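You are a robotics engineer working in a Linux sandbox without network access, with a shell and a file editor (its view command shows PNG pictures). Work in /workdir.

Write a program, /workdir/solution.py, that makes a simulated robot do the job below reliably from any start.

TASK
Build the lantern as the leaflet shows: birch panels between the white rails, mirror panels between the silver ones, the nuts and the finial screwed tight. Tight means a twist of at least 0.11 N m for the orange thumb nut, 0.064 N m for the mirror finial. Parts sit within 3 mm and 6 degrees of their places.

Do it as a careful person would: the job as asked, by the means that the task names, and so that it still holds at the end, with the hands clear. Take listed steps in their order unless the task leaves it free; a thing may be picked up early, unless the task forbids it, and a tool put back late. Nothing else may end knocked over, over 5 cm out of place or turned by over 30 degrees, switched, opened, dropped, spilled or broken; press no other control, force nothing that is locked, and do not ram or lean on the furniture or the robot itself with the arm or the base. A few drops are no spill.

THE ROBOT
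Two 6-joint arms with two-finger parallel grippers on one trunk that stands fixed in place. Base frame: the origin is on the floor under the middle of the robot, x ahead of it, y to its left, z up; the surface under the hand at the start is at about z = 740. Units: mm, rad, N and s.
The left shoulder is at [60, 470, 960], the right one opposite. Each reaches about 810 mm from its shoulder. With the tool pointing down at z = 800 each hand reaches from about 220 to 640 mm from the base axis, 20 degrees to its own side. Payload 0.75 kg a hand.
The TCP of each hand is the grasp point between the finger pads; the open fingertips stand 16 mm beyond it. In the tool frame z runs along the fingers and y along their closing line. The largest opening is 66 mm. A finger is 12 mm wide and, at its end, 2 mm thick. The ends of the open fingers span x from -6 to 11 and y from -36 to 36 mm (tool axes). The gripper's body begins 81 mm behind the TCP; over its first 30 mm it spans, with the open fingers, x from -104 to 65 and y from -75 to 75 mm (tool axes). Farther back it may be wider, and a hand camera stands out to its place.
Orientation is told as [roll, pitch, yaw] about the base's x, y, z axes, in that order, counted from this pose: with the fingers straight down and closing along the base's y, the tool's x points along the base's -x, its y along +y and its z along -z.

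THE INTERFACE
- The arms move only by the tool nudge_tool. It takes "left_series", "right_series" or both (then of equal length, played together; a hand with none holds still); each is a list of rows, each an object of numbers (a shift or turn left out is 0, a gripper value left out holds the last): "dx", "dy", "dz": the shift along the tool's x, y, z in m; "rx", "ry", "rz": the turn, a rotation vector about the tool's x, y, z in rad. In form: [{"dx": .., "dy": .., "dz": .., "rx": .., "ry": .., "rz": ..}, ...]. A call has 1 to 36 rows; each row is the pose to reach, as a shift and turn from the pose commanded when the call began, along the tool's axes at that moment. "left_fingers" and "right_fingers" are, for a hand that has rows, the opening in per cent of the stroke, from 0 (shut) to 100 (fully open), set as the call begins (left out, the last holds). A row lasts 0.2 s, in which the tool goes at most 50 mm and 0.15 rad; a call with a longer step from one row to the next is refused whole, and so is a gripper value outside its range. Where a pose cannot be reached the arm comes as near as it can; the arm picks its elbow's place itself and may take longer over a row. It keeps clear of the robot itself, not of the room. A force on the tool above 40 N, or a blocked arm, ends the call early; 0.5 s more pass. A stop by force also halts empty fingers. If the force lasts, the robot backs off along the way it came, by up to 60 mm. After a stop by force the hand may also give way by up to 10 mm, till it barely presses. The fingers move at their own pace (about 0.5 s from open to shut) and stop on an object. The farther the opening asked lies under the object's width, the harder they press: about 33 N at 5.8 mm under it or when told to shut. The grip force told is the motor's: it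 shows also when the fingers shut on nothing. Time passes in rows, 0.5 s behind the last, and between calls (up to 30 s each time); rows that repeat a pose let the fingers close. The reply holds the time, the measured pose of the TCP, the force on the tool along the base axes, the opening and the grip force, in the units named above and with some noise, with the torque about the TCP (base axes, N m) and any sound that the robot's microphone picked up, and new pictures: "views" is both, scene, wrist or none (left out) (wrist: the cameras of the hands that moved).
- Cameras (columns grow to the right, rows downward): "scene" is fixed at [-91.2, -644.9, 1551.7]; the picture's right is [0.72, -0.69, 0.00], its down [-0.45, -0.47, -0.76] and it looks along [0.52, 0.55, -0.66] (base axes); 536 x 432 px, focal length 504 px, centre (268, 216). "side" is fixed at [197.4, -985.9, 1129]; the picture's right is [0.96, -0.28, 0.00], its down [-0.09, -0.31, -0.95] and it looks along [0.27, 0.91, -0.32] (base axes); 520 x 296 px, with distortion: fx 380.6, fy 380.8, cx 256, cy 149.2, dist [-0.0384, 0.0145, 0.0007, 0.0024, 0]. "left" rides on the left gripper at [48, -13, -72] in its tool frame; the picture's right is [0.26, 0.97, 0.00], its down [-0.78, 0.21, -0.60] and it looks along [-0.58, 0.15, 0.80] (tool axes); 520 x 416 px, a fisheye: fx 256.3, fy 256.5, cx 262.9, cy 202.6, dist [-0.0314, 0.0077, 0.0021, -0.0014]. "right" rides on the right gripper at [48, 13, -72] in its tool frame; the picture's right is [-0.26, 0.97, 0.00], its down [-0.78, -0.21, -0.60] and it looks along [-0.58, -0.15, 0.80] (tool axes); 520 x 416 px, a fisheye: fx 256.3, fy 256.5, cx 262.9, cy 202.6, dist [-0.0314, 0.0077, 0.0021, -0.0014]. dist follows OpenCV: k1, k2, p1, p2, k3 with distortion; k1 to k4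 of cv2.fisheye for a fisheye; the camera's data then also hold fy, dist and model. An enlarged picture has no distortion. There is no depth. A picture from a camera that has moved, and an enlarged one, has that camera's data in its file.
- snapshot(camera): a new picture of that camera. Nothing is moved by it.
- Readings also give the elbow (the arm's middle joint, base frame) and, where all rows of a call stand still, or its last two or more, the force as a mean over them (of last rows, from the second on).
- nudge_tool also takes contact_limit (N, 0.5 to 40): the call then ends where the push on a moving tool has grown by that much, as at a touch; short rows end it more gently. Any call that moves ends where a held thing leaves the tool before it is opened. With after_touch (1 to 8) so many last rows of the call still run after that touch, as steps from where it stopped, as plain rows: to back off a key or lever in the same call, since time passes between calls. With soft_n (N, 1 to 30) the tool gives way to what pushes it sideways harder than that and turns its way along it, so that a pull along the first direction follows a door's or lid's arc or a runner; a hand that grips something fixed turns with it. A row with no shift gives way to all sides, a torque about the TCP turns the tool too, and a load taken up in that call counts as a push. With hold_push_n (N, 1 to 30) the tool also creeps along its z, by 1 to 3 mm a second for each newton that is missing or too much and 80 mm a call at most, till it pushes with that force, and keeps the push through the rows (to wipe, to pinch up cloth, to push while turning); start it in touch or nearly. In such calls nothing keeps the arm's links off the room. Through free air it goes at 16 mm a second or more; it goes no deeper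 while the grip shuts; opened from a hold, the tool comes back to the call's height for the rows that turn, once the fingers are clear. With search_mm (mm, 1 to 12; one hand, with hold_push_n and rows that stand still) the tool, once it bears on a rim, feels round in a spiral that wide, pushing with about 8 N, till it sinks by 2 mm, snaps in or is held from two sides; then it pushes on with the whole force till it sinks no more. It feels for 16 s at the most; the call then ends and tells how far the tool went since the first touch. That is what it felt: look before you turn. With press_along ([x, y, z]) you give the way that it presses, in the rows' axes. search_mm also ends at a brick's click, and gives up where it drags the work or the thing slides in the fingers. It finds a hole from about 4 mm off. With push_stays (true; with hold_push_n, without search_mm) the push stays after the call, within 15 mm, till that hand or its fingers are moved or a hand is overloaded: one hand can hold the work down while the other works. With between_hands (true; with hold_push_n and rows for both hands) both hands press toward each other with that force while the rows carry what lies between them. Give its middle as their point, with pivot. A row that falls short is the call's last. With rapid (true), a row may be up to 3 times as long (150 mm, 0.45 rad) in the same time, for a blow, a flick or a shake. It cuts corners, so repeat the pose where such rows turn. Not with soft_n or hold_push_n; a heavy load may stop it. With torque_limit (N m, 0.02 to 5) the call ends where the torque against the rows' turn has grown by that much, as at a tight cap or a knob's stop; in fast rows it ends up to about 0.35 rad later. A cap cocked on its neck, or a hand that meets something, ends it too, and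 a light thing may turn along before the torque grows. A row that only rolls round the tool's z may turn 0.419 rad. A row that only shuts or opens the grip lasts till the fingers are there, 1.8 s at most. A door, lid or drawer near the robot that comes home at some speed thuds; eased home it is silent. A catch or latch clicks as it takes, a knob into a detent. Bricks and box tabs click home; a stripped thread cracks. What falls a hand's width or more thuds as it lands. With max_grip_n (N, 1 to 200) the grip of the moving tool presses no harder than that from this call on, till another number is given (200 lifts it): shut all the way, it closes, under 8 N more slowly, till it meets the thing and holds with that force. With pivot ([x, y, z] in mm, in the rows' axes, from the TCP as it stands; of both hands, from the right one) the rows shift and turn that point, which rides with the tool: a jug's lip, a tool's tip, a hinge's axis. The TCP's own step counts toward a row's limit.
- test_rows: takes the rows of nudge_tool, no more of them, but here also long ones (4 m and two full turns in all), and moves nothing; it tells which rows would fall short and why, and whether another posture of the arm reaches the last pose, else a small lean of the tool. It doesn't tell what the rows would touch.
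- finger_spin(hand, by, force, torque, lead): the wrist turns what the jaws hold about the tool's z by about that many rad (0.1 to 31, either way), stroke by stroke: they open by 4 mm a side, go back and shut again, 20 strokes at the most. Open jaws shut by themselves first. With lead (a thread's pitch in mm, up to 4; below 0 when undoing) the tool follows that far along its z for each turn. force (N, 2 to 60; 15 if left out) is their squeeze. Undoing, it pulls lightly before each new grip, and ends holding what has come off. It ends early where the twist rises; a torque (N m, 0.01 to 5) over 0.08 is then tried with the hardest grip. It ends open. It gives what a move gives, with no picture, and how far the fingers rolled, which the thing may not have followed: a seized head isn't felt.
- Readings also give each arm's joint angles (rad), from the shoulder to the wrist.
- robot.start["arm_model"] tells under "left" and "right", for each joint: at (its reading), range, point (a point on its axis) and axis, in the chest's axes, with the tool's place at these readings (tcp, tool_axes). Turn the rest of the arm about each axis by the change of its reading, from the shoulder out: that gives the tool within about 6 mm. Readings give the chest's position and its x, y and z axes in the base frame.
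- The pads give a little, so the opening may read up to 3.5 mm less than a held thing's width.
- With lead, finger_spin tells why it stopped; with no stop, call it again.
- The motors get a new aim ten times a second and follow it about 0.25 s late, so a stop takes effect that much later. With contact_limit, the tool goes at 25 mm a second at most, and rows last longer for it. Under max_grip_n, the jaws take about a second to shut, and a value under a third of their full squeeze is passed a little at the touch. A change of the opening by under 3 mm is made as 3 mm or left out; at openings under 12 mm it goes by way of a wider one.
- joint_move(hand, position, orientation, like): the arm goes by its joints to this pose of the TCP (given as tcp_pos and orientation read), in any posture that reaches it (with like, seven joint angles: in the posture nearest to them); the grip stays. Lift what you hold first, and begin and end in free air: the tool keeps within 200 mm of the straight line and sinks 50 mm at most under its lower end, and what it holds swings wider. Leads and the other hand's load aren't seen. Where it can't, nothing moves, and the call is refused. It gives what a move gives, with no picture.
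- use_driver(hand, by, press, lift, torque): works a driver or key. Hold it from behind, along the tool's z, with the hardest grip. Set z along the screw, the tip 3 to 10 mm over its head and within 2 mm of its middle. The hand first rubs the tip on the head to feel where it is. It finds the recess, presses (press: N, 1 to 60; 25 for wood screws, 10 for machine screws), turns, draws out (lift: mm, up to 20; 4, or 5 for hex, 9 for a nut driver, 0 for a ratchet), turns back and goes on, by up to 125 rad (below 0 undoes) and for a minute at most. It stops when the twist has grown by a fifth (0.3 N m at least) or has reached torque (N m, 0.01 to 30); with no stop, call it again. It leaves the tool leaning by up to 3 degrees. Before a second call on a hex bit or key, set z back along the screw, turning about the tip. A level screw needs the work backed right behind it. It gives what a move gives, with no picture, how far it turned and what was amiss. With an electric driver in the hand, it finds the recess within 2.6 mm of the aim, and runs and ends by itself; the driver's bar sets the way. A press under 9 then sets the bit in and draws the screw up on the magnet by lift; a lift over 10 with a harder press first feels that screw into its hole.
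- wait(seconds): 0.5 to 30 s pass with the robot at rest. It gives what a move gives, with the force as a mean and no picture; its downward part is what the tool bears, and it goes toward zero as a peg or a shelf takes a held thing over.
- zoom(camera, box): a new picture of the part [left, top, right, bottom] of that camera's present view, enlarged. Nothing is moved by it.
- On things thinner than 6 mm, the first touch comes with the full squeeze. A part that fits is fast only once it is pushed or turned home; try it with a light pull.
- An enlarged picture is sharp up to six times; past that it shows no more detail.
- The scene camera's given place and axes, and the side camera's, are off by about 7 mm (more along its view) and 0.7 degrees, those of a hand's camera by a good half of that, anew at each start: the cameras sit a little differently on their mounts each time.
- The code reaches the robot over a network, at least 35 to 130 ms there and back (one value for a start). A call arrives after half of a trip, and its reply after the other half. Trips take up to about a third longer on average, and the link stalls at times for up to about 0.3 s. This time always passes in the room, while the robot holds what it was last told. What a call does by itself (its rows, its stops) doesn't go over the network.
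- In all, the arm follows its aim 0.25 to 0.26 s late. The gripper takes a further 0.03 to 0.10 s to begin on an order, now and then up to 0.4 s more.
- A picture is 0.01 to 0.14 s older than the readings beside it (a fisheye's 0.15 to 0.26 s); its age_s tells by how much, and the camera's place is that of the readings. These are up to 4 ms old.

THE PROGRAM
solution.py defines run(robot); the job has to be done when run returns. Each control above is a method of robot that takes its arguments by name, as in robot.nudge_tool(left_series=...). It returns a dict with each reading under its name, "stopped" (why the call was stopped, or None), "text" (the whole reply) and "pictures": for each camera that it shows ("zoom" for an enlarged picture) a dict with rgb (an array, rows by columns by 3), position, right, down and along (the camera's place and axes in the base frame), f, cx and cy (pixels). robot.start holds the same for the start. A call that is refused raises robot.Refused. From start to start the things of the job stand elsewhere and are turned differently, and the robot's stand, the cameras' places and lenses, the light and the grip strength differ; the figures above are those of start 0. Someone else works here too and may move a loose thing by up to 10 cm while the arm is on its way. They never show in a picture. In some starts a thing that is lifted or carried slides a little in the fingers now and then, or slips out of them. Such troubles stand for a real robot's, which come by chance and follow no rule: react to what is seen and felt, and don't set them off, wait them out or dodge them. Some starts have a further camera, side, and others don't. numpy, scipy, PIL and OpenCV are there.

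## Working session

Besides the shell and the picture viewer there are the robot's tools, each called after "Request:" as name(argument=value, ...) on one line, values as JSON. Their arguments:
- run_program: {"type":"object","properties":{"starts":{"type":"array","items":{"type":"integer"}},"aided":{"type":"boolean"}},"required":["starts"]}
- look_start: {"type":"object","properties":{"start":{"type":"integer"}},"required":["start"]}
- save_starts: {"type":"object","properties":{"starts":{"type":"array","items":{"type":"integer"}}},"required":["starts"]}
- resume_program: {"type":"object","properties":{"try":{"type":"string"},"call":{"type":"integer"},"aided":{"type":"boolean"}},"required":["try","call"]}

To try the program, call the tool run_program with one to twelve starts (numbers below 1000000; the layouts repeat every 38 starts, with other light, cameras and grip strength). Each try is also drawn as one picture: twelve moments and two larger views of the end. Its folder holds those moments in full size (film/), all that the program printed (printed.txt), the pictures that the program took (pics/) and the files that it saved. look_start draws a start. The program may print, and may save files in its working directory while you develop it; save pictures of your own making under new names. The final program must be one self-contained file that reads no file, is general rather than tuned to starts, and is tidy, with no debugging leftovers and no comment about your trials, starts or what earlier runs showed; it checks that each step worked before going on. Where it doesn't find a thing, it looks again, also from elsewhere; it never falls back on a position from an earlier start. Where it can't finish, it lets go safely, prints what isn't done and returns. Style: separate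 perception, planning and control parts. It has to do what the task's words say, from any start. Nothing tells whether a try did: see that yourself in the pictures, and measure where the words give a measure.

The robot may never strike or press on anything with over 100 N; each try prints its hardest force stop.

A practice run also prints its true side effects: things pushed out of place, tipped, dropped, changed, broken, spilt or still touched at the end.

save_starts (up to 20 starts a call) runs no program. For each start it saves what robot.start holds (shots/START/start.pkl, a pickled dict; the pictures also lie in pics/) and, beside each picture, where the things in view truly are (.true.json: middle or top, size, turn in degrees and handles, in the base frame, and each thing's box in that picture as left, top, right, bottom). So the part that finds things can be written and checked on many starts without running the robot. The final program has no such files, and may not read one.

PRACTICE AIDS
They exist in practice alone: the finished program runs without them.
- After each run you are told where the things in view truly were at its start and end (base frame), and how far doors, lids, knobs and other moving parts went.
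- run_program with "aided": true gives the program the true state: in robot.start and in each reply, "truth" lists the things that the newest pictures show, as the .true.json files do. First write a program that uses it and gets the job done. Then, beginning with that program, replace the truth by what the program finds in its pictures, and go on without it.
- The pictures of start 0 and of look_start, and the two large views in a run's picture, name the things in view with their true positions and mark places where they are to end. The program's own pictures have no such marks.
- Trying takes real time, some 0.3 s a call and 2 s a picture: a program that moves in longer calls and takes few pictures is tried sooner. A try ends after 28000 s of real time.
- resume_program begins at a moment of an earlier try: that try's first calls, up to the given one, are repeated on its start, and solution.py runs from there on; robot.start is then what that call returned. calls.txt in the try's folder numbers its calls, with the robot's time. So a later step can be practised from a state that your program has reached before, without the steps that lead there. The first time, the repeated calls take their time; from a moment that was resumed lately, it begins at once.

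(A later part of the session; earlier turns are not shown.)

```bash
cd /workdir && wc -l src/*.py dev/*.py && ps aux | grep python | head
```

```text
   183 src/a_geometry.py
   111 src/b_robot.py
    54 src/c_edges.py
   244 src/d_kit.py
   204 src/e_vision.py
   107 src/f_calibration.py
   276 src/g_finding.py
   239 src/h_world.py
   213 src/i_grasps.py
   167 src/k_control.py
   253 src/l_arm.py
   126 src/m_start.py
   116 src/n_look.py
   307 src/o_build.py
   105 dev/base.py
    31 dev/e1.py
    27 dev/e10.py
    68 dev/e11.py
    65 dev/e12.py
    34 dev/e13.py
    17 dev/e14.py
    63 dev/e15.py
    39 dev/e2.py
    41 dev/e3.py
    16 dev/e4.py
    47 dev/e5.py
    19 dev/e6.py
    22 dev/e7.py
    72 dev/e8.py
     4 dev/e9.py
    70 dev/harness.py
    12 dev/layouts.py
    65 dev/lib.py
     5 dev/sub.py
    68 dev/vis.py
    51 dev/xlib.py
  3541 total
agent     8561  0.0  0.0   4320  2660 ?        S    12:24   0:00 grep python
```

```bash
cd /workdir && cat src/i_grasps.py
```

```text
# ======================================================================
# Planning: which hand takes a part, and how
# ======================================================================

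# How a hand stands at a place: the part's pose and the tool's, the open fingers' width and, on a
# thread, the angle through which it can turn from there.
Stance = namedtuple("Stance", "cost side grasp pose tool opening sweep", defaults=[0.])
Move = namedtuple("Move", "cost thing take place put")
# By how much the open fingers are wider than the part, and the least gap that they leave to anything.
Leeway = namedtuple("Leeway", "play gap")

TO_TAKE, TO_TAKE_WEDGED = Leeway(18., 2.), Leeway(8., -3.)
TO_LEAVE, TO_LEAVE_AS_HELD = Leeway(10., 0.8), Leeway(10., -1.)
EASY_COST, HARD_COST, WORST_COST = 3.2, 16., 36.
SWEEP_STEP, LEAST_SWEEP = 10 * DEG, 40 * DEG


def along(pose, aside, up):
    """The shift that takes a part from its place to a point of the way out."""
    return shift(*aside * pose[:3, 0] + [0, 0, up])


def strain(q):
    """How awkward a posture is: stretched out, twisted, or with the wrist nearly straight."""
    beyond = np.maximum(0, [q[1] - 1.13, q[1] - 1.205, 0.95 - q[2], 0.6 - q[4], abs(q[3]), abs(q[5])])
    return beyond @ [20, 100, 3, 4, 0.4, 0.15]


def least_gap(room, tools, opening, enough):
    """The least gap round the hand along straight lines through some poses."""
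    least = np.inf
    for start, end in zip(tools, tools[1:]):
        done, length = 0., gap(start, end)[0]
        while least >= enough and done < length:
            here = room.clearance(blend(start, end, done / length), opening, low=True)
            least, done = min(least, here), done + max(5., 1.5 * here)
    return least


def plain_stances(room, place, grasp, opening):
    """The stances at a place that the arm can reach."""
    for turn, skew, drop in itertools.product(place.turns, place.skews, place.drops):
        pose = shift(z=drop) @ place.pose @ turn
        tool = pose @ grasp.tool @ shift(*PAD) @ turn_x(skew) @ shift(*-PAD)
        low = room.readings(tool)
        high = None if low is None else room.readings(along(pose, *place.way[-1]) @ tool)
        if high is not None and np.abs(high - low).max() < 1.:
            yield Stance(max(strain(low), strain(high)) + abs(skew) * 12 + drop / 3, room.side, grasp, pose, tool, opening)


def sweeping_stances(room, place, grasp):
    """The stances on a thread from which the hand can turn clockwise through a free sweep."""
    kind, count = place.kind, round(2 * np.pi / SWEEP_STEP)
    opening = 2 * kind.radius + TO_LEAVE.play + 2
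    poses = [place.pose @ turn_z(-step * SWEEP_STEP) for step in range(count)]
    postures = []
    for tool in (pose @ grasp.tool for pose in poses):
        q, high = room.readings(tool), room.readings(shift(z=place.way[-1][1]) @ tool)
        good = q is not None and high is not None and q[1] < 1.18 and q[2] > 0.55 and q[4] > 0.35 and abs(q[5]) < 2.75
        postures.append(q if good and room.clearance(shift(z=2) @ tool, opening, low=True) > 2.5 else None)
    joined = [a is not None and b is not None and np.abs(a - b).max() < 0.5
              for a, b in zip(postures, postures[1:] + postures[:1])]
    period = round(count / kind.folds) if kind.folds else 1
    for first in (step for step in range(count) if joined[step] and not joined[step - 1]):
        steps = (joined * 2).index(False, first) - first
        pose, sweep = poses[(first + steps % period // 2) % count], (steps - steps % period) * SWEEP_STEP
        if sweep >= LEAST_SWEEP:
            yield Stance(3 / sweep, room.side, grasp, pose, pose @ grasp.tool, opening, sweep)


def stance(room, place, grasp, leeway, limit=np.inf):
    """The best way to stand at a place with a grasp, at a cost under a limit; None if there is none."""
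    if place.kind.thread and place.mouth:
        options = sweeping_stances(room, place, grasp)
    else:
        options = plain_stances(room, place, grasp, min(grasp.width + leeway.play, STROKE))
    best = None
    for option in sorted(options, key=lambda option: option.cost):
        if option.cost >= limit:
            break
        tool = option.tool
        least = least_gap(room, [tool, shift(z=place.way[-1][1]) @ tool], option.opening, leeway.gap)
        if least >= leeway.gap and len(place.way) > 1:
            tools = [tool] + [along(option.pose, *step) @ tool for step in place.way]
            least = min(least, least_gap(room, tools, grasp.width, leeway.gap))
        cost = option.cost + max(0., 7 - least) * 0.15 + max(0., 2 - least)
        if least >= leeway.gap and cost < limit:
            best, limit = option._replace(cost=cost), cost
    return best


def plan_move(rooms, starts, place, leeway, limit):
    """The easiest way for one hand to carry a part to a place; `starts` maps parts to their places."""
    best = None
    for grasp, room in itertools.product(place.kind.grasps, rooms):
        if grasp.cost >= limit:
            break
        put = stance(room, place, grasp, TO_LEAVE, limit - grasp.cost)
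        for thing, start in starts.items() if put else ():
            take = stance(room, start, grasp, leeway, 2 * (limit - grasp.cost - put.cost))
            if take:
                limit = grasp.cost + put.cost + take.cost / 2
                best = Move(limit, thing, take, place, put)
    return best


def free_spots(world, radius):
    """Spots on the mat with room round a part of some size, those that suit both arms first."""
    solids = world.solids()
    spots = world.from_robot(box(*(np.arange(low + radius, high - radius, 35) for low, high in World.MAT), (0,)))
    spots = spots[solids.distance(spots + [0, 0, 5]) > max(radius + 15, 50)]
    return sorted(spots, key=lambda spot: max(np.linalg.norm(spot - world.calibration.shoulder(side)) for side in SIDES))


def stopovers(world, kind):
    """Free places where a part may stand till it is taken anew. A panel doesn't stand safely by itself."""
    if kind in PANELS:
        places = [slot._replace(kind=kind, cost=2. if slot.kind is kind else 5.) for slot in world.slots]
        places += [seat(kind, holder.pose, HOLDER_TOP)._replace(cost=4.) for holder in world.loose(HOLDER)]
        return sorted(filter(world.vacant, places), key=lambda place: place.cost)
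    yaws = np.arange(0, 360 / kind.folds, 30) * DEG if kind.folds else [0.]
    return [Place(kind, shift(*spot) @ turn_z(yaw), kind.turns, [(0, 45)])
            for spot in free_spots(world, kind.radius)[:12:2] for yaw in yaws]


def laybys(world, kind):
    """Places in the open where a fallen part may be laid, to be taken from a better side."""
    return [Place(kind, shift(*spot) @ turn_z(yaw * DEG) @ rest.pose, kind.lying_turns, [(0, 45)])
            for rest in kind.rests[1:] for spot in free_spots(world, kind.height / 2)[:6:3] for yaw in range(0, 360, 45)]


def refuges(world, kind):
    return stopovers(world, kind) + laybys(world, kind)


def in_lantern(pose):
    return np.hypot(*pose[:2, 3]) < PLATE_RADIUS


def sits_in(seat, pose):
    """Whether a part at a pose is well within what its seat allows."""
    off, period = inverse(seat.pose) @ pose, 2 * np.pi / (seat.kind.folds or 360)
    yaw = (heading(off[:2, 0]) + period / 2) % period - period / 2
    return np.linalg.norm(off[:3, 3]) < 2.6 and abs(yaw) < 4.5 * DEG and off[2, 2] > np.cos(4.5 * DEG)


def way_in(place, put):
    """A part's poses on the way to its place, the place itself last."""
    return [along(put.pose, *step) @ put.pose for step in reversed(place.way)] + [put.pose]


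def last_look(place, put):
    """The pose on the way in at which a part is measured: the last before it comes close to anything."""
    return way_in(place, put)[max(0, len(place.way) - 2)]


def pickup(kind, pose):
    """Where a loose part is, as a place to take it from. A panel may be taken askew from its holder."""
    place = Place(kind, pose, kind.lying_turns if toppled(pose) else kind.turns, [(0, 50)])
    if kind in PANELS and not toppled(pose):
        if in_lantern(pose):
            return place._replace(way=SLOT_WAY)
        return place._replace(way=[(0, 36)], skews=np.array([0, -4, 4, -8, 8]) * DEG)
    return place._replace(way=[(0, max(30., ROD_TOPS[0] + 5 - pose[2, 3]))]) if in_lantern(pose) else place


def best_leg(rooms, starts, goals, leeway, limit):
    """The move to one of some goals that leaves the least to do; a goal is a place and the cost from there on."""
    best = None
    for place, to_go in goals:
        move = plan_move(rooms, starts, place, leeway, limit - to_go)
        if move:
            best = move._replace(cost=move.cost + to_go)
            limit = best.cost - 0.3
    return best


def goals_before(rooms, stops, goals, limit):
    """Those of some stops from which a goal can be reached, as goals themselves, the nearest to the end first."""
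    legs = [best_leg(rooms, {None: pickup(stop.kind, stop.pose)}, goals, TO_TAKE, limit - stop.cost) for stop in stops]
    return sorted(((stop, stop.cost + leg.cost) for stop, leg in zip(stops, legs) if leg), key=lambda goal: goal[1])


def plan_next(world, seat):
    """Which loose part goes to a seat, and its next move: straight there if that is easy enough."""
    rooms, things = [world.room(side) for side in SIDES], world.loose(seat.kind)
    things = [thing for thing in things if in_lantern(thing.pose)] or things
    starts = {thing: pickup(thing.kind, thing.pose) for thing in things}
    goals, stops = [(seat, 0.)], [stop for stop in stopovers(world, seat.kind) if gap(stop.pose, seat.pose)[0] > 1]
    best = best_leg(rooms, starts, goals, TO_TAKE, WORST_COST)
    fallen = any(toppled(thing.pose) for thing in things)
    for easy, stops in ((EASY_COST, stops), (HARD_COST, laybys(world, seat.kind) if fallen else stops)):
        limit = best.cost if best else WORST_COST
        if limit > easy:
            earlier = goals_before(rooms, stops, goals[:4], limit)
            best = best_leg(rooms, starts, earlier, TO_TAKE, limit) or best
            goals += earlier
    best = best or best_leg(rooms, starts, goals, TO_TAKE_WEDGED, WORST_COST)
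    if best is None:
        raise Trouble("no way to bring the %s to its place" % seat.kind.name)
    return best


def plan_put(world, side, load, places):
    """The first of some places to which a hand can bring what it holds, and its stance there."""
    room, grasp = world.room(side), load.grasp._replace(tool=inverse(load.in_hand))
    for place in places:
        put = stance(room, place, grasp, TO_LEAVE_AS_HELD)
        if put:
            return place, put
    raise Trouble("no place for the %s as it is held" % load.thing.kind.name)
```

```bash
cd /workdir && cat src/a_geometry.py src/b_robot.py src/c_edges.py
```

```text
"""Builds the lantern with two soft arms and their hand cameras.

The file has five parts: geometry, models (of the robot and of the kit),
perception, planning and control; the job itself is at the end.
Units are mm, rad, N and s. A pose is a 4 x 4 matrix; a twist is a shift and a
rotation vector in a pose's own axes.
"""
import copy
import itertools
from collections import Counter, namedtuple

import cv2
import numpy as np
from scipy.ndimage import gaussian_filter1d, maximum_filter
from scipy.spatial import ConvexHull

DEG = np.pi / 180


# ======================================================================
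# Geometry
# ======================================================================

def shift(x=0., y=0., z=0.):
    return np.array([[1., 0, 0, x], [0, 1, 0, y], [0, 0, 1, z], [0, 0, 0, 1]])


def turn_x(angle):
    c, s = np.cos(angle), np.sin(angle)
    return np.array([[1., 0, 0, 0], [0, c, -s, 0], [0, s, c, 0], [0, 0, 0, 1]])


def turn_y(angle):
    c, s = np.cos(angle), np.sin(angle)
    return np.array([[c, 0, s, 0], [0, 1., 0, 0], [-s, 0, c, 0], [0, 0, 0, 1]])


def turn_z(angle):
    c, s = np.cos(angle), np.sin(angle)
    return np.array([[c, -s, 0, 0], [s, c, 0, 0], [0, 0, 1., 0], [0, 0, 0, 1]])


def from_twist(twist):
    pose = shift(*twist[:3])
    pose[:3, :3] = cv2.Rodrigues(np.array(twist[3:], float))[0]
    return pose


def to_twist(pose):
    """The shift and the rotation vector of a pose, exact also for tiny turns."""
    r = pose[:3, :3]
    sine = np.array([r[2, 1] - r[1, 2], r[0, 2] - r[2, 0], r[1, 0] - r[0, 1]]) / 2
    size, cosine = np.linalg.norm(sine), (np.trace(r) - 1) / 2
    if cosine < -0.999:
        return np.r_[pose[:3, 3], cv2.Rodrigues(r.copy())[0].ravel()]
    return np.r_[pose[:3, 3], sine * np.arctan2(size, cosine) / max(size, 1e-12)]


def inverse(pose):
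    result = np.eye(4)
    result[:3, :3] = pose[:3, :3].T
    result[:3, 3] = -pose[:3, :3].T @ pose[:3, 3]
    return result


def adjoint(pose):
    """Carries a twist from a pose's own axes to those that the pose is given in."""
    result = np.zeros((6, 6))
    result[:3, :3] = result[3:, 3:] = pose[:3, :3]
    result[:3, 3:] = np.cross(pose[:3, 3], pose[:3, :3].T).T
    return result


def carry(pose, cov):
    """Carries the covariance of a twist as `adjoint` carries the twist."""
    a = adjoint(pose)
    return a @ cov @ a.T


def spread(shifts, turns):
    """The covariance of a twist from its deviations in mm and in degrees."""
    return np.diag(np.r_[np.ones(3) * shifts, np.ones(3) * turns * DEG] ** 2)


def apply(pose, points):
    return np.asarray(points, float) @ pose[:3, :3].T + pose[:3, 3]


def blend(start, end, share):
    return start @ from_twist(to_twist(inverse(start) @ end) * share)


def gap(a, b):
    """How far two poses are apart: distance and angle."""
    twist = to_twist(inverse(a) @ b)
    return np.linalg.norm(twist[:3]), np.linalg.norm(twist[3:])


def heading(vector):
    return np.arctan2(vector[1], vector[0])


def levelled(pose, height=None):
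    """A pose set upright, and at another height if one is given."""
    return shift(*pose[:2, 3], pose[2, 3] if height is None else height) @ turn_z(heading(pose[:2, 0]))


def at_height(pose, height):
    return shift(z=height - pose[2, 3]) @ pose


def corners(count, radius, z, start=0.):
    angles = start + np.arange(count) * 2 * np.pi / count
    return np.c_[radius * np.cos(angles), radius * np.sin(angles), np.full(count, float(z))]


def prism(count, radius, low, high, start=0.):
    return np.vstack([corners(count, radius, low, start), corners(count, radius, high, start)])


def box(xs, ys, zs):
    return np.array(list(itertools.product(xs, ys, zs)), float)


def surface(hull, step=5.):
    """Points spread over a convex body's surface."""
    points = []
    for a, b, c in hull[ConvexHull(hull).simplices]:
        count = int(max(np.linalg.norm([a - b, b - c, c - a], axis=1)) / step * 2) + 1
        u, v = np.mgrid[:count + 1, :count + 1].reshape(2, -1, 1) / count
        points.append((a + u * (b - a) + v * (c - a))[(u + v).ravel() < 1.001])
    points = np.vstack([hull, *points])
    return points[np.unique(np.floor(points / step), axis=0, return_index=True)[1]]


class Solids:
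    """A set of convex bodies, kept as their planes, their corners and a ball round each."""

    def __init__(self, planes, points, balls):
        self.planes, self.points, self.balls = planes, points, balls

    @classmethod
    def of(cls, hulls):
        def body(hull):
            middle = (hull.min(0) + hull.max(0)) / 2
            ball = np.r_[middle, np.linalg.norm(hull - middle, axis=1).max()]
            return cls(np.unique(ConvexHull(hull).equations.round(4), axis=0)[None], hull, ball[None])

        return cls.join([body(hull) for hull in hulls])

    @classmethod
    def join(cls, sets):
        slots = np.arange(max(s.planes.shape[1] for s in sets))
        return cls(np.concatenate([s.planes[:, slots % s.planes.shape[1]] for s in sets]),
                   np.vstack([s.points for s in sets]), np.vstack([s.balls for s in sets]))

    def at(self, pose):
        balls = np.column_stack([apply(pose, self.balls[:, :3]), self.balls[:, 3]])
        return Solids(self.planes @ inverse(pose), apply(pose, self.points), balls)

    def grown(self, margin):
        return Solids(self.planes - [0, 0, 0, margin], self.points, self.balls + [0, 0, 0, 2 * max(margin, 0)])

    def distance(self, points):
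        """A lower bound of each point's distance from the nearest body."""
        heights = self.planes.reshape(-1, 4) @ np.c_[points, np.ones(len(points))].T
        return heights.reshape(*self.planes.shape[:2], -1).max(1).min(0)

    def hide(self, eye, points):
        """Which of the points lie behind a body, seen from the eye."""
        rays, middles = (points - eye).astype(np.float32), (self.balls[:, :3] - eye).astype(np.float32)
        lengths, dots = (rays ** 2).sum(1) + 1e-6, middles @ rays.T
        shares = np.clip(dots / lengths, 0, 1)
        near = shares * (shares * lengths - 2 * dots) < (self.balls[:, 3] ** 2 - (middles ** 2).sum(1))[:, None]
        hidden = np.zeros(len(points), bool)
        for body in np.flatnonzero(near.any(1)):
            planes, some = self.planes[body], np.flatnonzero(near[body] & ~hidden)
            rate = planes[:, :3] @ rays[some].T
            cross = -(planes[:, :3] @ eye + planes[:, 3])[:, None] / np.where(np.abs(rate) < 1e-6, 1e-6, rate)
            enter = np.where(rate <= -1e-6, cross, 0).max(0)
            leave = np.where(rate > -1e-6, cross, 1).min(0)
            hidden[some] = (enter < np.minimum(leave, 1)) & (enter > 0)
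        return hidden


# ======================================================================
# Models: the robot
# ======================================================================

SIDES = ("left", "right")
SIGN = {"left": -1., "right": 1.}
SHOULDER = {side: np.array([60., -470 * SIGN[side], 960]) for side in SIDES}
ELBOW_OFFSET, LINK, HAND = 59.55, 300., 199.8
JOINT_LOW = np.array([-2.9, -1.7, 0.4, -2.9, 0.25, -2.9])
JOINT_HIGH = np.array([2.9, 1.23, 2.8, 2.9, 2.1, 2.9])
LEVERS = np.array([650., 650, 500, 230, 230, 110])
TOOL_DOWN = np.diag([-1., 1., -1., 1.])
STROKE, FULL_GRIP = 66., 200.
FINGERTIP = 18.5
PAD = np.array([3., 0., 14.])


def lean(azimuth, tilt, roll=0.):
    """The tool's orientation with the fingers tilted from straight down toward an azimuth."""
    return turn_z(azimuth) @ turn_y(-tilt) @ TOOL_DOWN @ turn_z(roll)


def chain(side, q):
    """The joints' axes, a point on each, and the pose of the tool."""
    sign = SIGN[side]
    steps = (turn_z(sign * q[0]), turn_y(q[1]), shift(ELBOW_OFFSET, 0, LINK) @ turn_y(q[2]),
             shift(z=LINK) @ turn_z(sign * q[3]), turn_y(q[4]), turn_z(sign * q[5]))
    pose, axes, points = shift(*SHOULDER[side]), [], []
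    for step, column in zip(steps, (2, 1, 1, 2, 1, 2)):
        pose = pose @ step
        axes.append(pose[:3, column] * (sign if column == 2 else 1))
        points.append(pose[:3, 3])
    return np.array(axes), np.array(points), pose @ shift(z=HAND)


def forward(side, q):
    return chain(side, q)[2]


def jacobian(side, q):
    """The tool's twist, in its own axes, for a turn of each joint."""
    axes, points, tool = chain(side, q)
    return np.r_[(np.cross(axes, tool[:3, 3] - points) @ tool[:3, :3]).T, (axes @ tool[:3, :3]).T]


def backward(side, tool):
    """The joint angles for a pose of the tool, elbow up; None out of reach."""
    wrist = tool[:3, 3] - HAND * tool[:3, 2] - SHOULDER[side]
    upper, kink = np.hypot(ELBOW_OFFSET, LINK), np.arctan2(ELBOW_OFFSET, LINK)
    cosine = (wrist @ wrist - upper ** 2 - LINK ** 2) / (2 * upper * LINK)
    if abs(cosine) > 1:
        return None
    bend, waist = np.arccos(cosine), heading(wrist)
    shoulder = (np.arctan2(np.hypot(*wrist[:2]), wrist[2]) - kink
                - np.arctan2(LINK * np.sin(bend), upper + LINK * cosine))
    rest = (turn_z(waist) @ turn_y(shoulder + bend + kink)).T @ tool
    sign = SIGN[side]
    return np.array([sign * waist, shoulder, bend + kink, sign * heading(rest[:2, 2]),
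                     np.arccos(np.clip(rest[2, 2], -1, 1)), sign * np.arctan2(rest[2, 1], -rest[2, 0])])


def weight_torques(side, q):
    """The torque (N m) that the arm's own weight puts on each joint."""
    axes, points, tool = chain(side, q)
    elbow, wrist = points[2], points[3]
    masses = np.array([0, 0.8, 0.35, 0.4, 0.15, 0.55])
    centres = np.array([points[0], (points[0] + elbow) / 2, elbow + (wrist - elbow) / 3,
                        elbow + (wrist - elbow) * 5 / 6, apply(tool, [0, 0, -147]), apply(tool, [-10, 0, -95])])
    beyond = np.cumsum(masses[::-1])[::-1, None]
    moments = np.cumsum((masses[:, None] * centres)[::-1], axis=0)[::-1] - beyond * points
    return 9.81e-3 * (moments[:, 0] * axes[:, 1] - moments[:, 1] * axes[:, 0])


def camera_mount(side):
    """Where a hand's camera is meant to sit in the tool's axes."""
    sign = SIGN[side]
    mount = shift(48.5, 13 * sign, -72)
    mount[:3, :3] = [[-.2549 * sign, -.776, -.5771], [.967, -.2038 * sign, -.153 * sign], [0, -.597, .8022]]
    u, _, v = np.linalg.svd(mount[:3, :3])
    mount[:3, :3] = u @ v
    return mount


FINGER_HULLS = [np.vstack([box((-2, 8), (0, 2), (FINGERTIP,)), box((-23.5, 20.5), (5.5, 28), (-43,))]),
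                np.vstack([box((-24, 20), (2, 28), (-81, -41)), box((30,), (2, 28), (-64, -52))])]
PALM_HULLS = {side: [box((-35, 30), (-75, 75), (-110, -81)),
                     box((30, 66), (13 * SIGN[side] - 13, 13 * SIGN[side] + 13), (-102, -76)),
                     box((-112, -30), (-25, 25), (-147, -98)),
                     box((-35, 35), (-45, 45), (-235, -110))] for side in SIDES}
FINGER = Solids.of(FINGER_HULLS)
PALM = {side: Solids.of(PALM_HULLS[side]) for side in SIDES}
FINGER_SKIN = np.vstack([surface(hull, 10.) for hull in FINGER_HULLS])
PALM_SKIN = {side: np.vstack([surface(hull, 14.) for hull in PALM_HULLS[side]]) for side in SIDES}
# The front of the robot's body, with the room that the robot keeps round it.
BODY_SKIN = surface(box((100, 178), (-420, 420), (770, 836)), 16.)


def fingers(opening):
    one = FINGER.at(shift(y=opening / 2))
    return Solids.join([one, one.at(np.diag([1., -1, 1, 1]))])


def hand_solids(side, opening):
    return Solids.join([fingers(opening), PALM[side]])


def hand_skin(side, opening):
    one = FINGER_SKIN + [0, opening / 2, 0]
    return np.vstack([one, one * [1, -1, 1], PALM_SKIN[side]])


# ======================================================================
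# Models: edges
#
# An edge point is a row of place (3), tangent (3), outward direction (3) and
# shade: 1 where the thing is brighter than what lies outside, -1 where it is
# darker, 0 where it may be either.
# ======================================================================

def line(start, end, outward, shade=0, step=3.):
    start, end = np.array(start, float), np.array(end, float)
    length = np.linalg.norm(end - start)
    count = max(2, int(round(length / step)))
    places = start + np.outer((np.arange(count) + 0.7) / (count + 0.4), end - start)
    return np.c_[places, np.tile(np.r_[(end - start) / length, outward, shade], (count, 1))]


def circle(radius, z, shade=0, count=24):
    """The rim of a disc or, with a negative radius, of a hole."""
    out = corners(count, 1., 0., np.pi / count)
    return np.c_[out * abs(radius) + [0, 0, z], -out[:, 1], out[:, 0], out[:, 2],
                 out * np.sign(radius), np.full(count, shade)]


def polygon(points, shade=0, step=3., hole=False, count=None):
    """The rim of a level face whose corners go anticlockwise, with points a step apart or so many a side."""
    sides = [(a, b, np.linalg.norm(b - a)) for a, b in zip(points, np.roll(points, -1, axis=0))]
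    return np.vstack([line(a, b, np.cross(b - a, [0, 0, -1 if hole else 1]) / length, shade,
                           length / count if count else step) for a, b, length in sides])


def flanks(eye, radius, low, high, shade=0, centre=(0., 0.), step=3.):
    """The two outlines of an upright cylinder as an eye sees them."""
    away = np.array(centre) - eye[:2]
    half = np.arccos(min(radius / np.linalg.norm(away), 0.99))
    outs = [np.array([np.cos(a), np.sin(a)]) for a in (heading(-away) + half, heading(-away) - half)]
    return np.vstack([line((*(centre + radius * o), low), (*(centre + radius * o), high), (*o, 0), shade, step)
                      for o in outs])


def moved(edges, pose):
    turn = pose[:3, :3].T
    return np.c_[apply(pose, edges[:, :3]), edges[:, 3:6] @ turn, edges[:, 6:9] @ turn, edges[:, 9]]


def finger_edges(opening):
    """The outline of both fingers' ends as the hand's own camera sees it."""
    upper, lower = np.array([7.8, 0.68, FINGERTIP]), np.array([-1.58, 0., FINGERTIP - 2.33])
    one = np.vstack([line(upper, upper + (6.95, 16.16, -36), (0, 1, .3), -1, 2.),
                     line(lower, lower + (-12.96, 3.56, -36), (-1, -1, 0), -1, 2.),
                     line(upper, lower, (0, -1, .5), -1, 2.)])
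    one = moved(one, shift(y=opening / 2))
    return np.vstack([one, moved(one, np.diag([1., -1, 1, 1]))])
```

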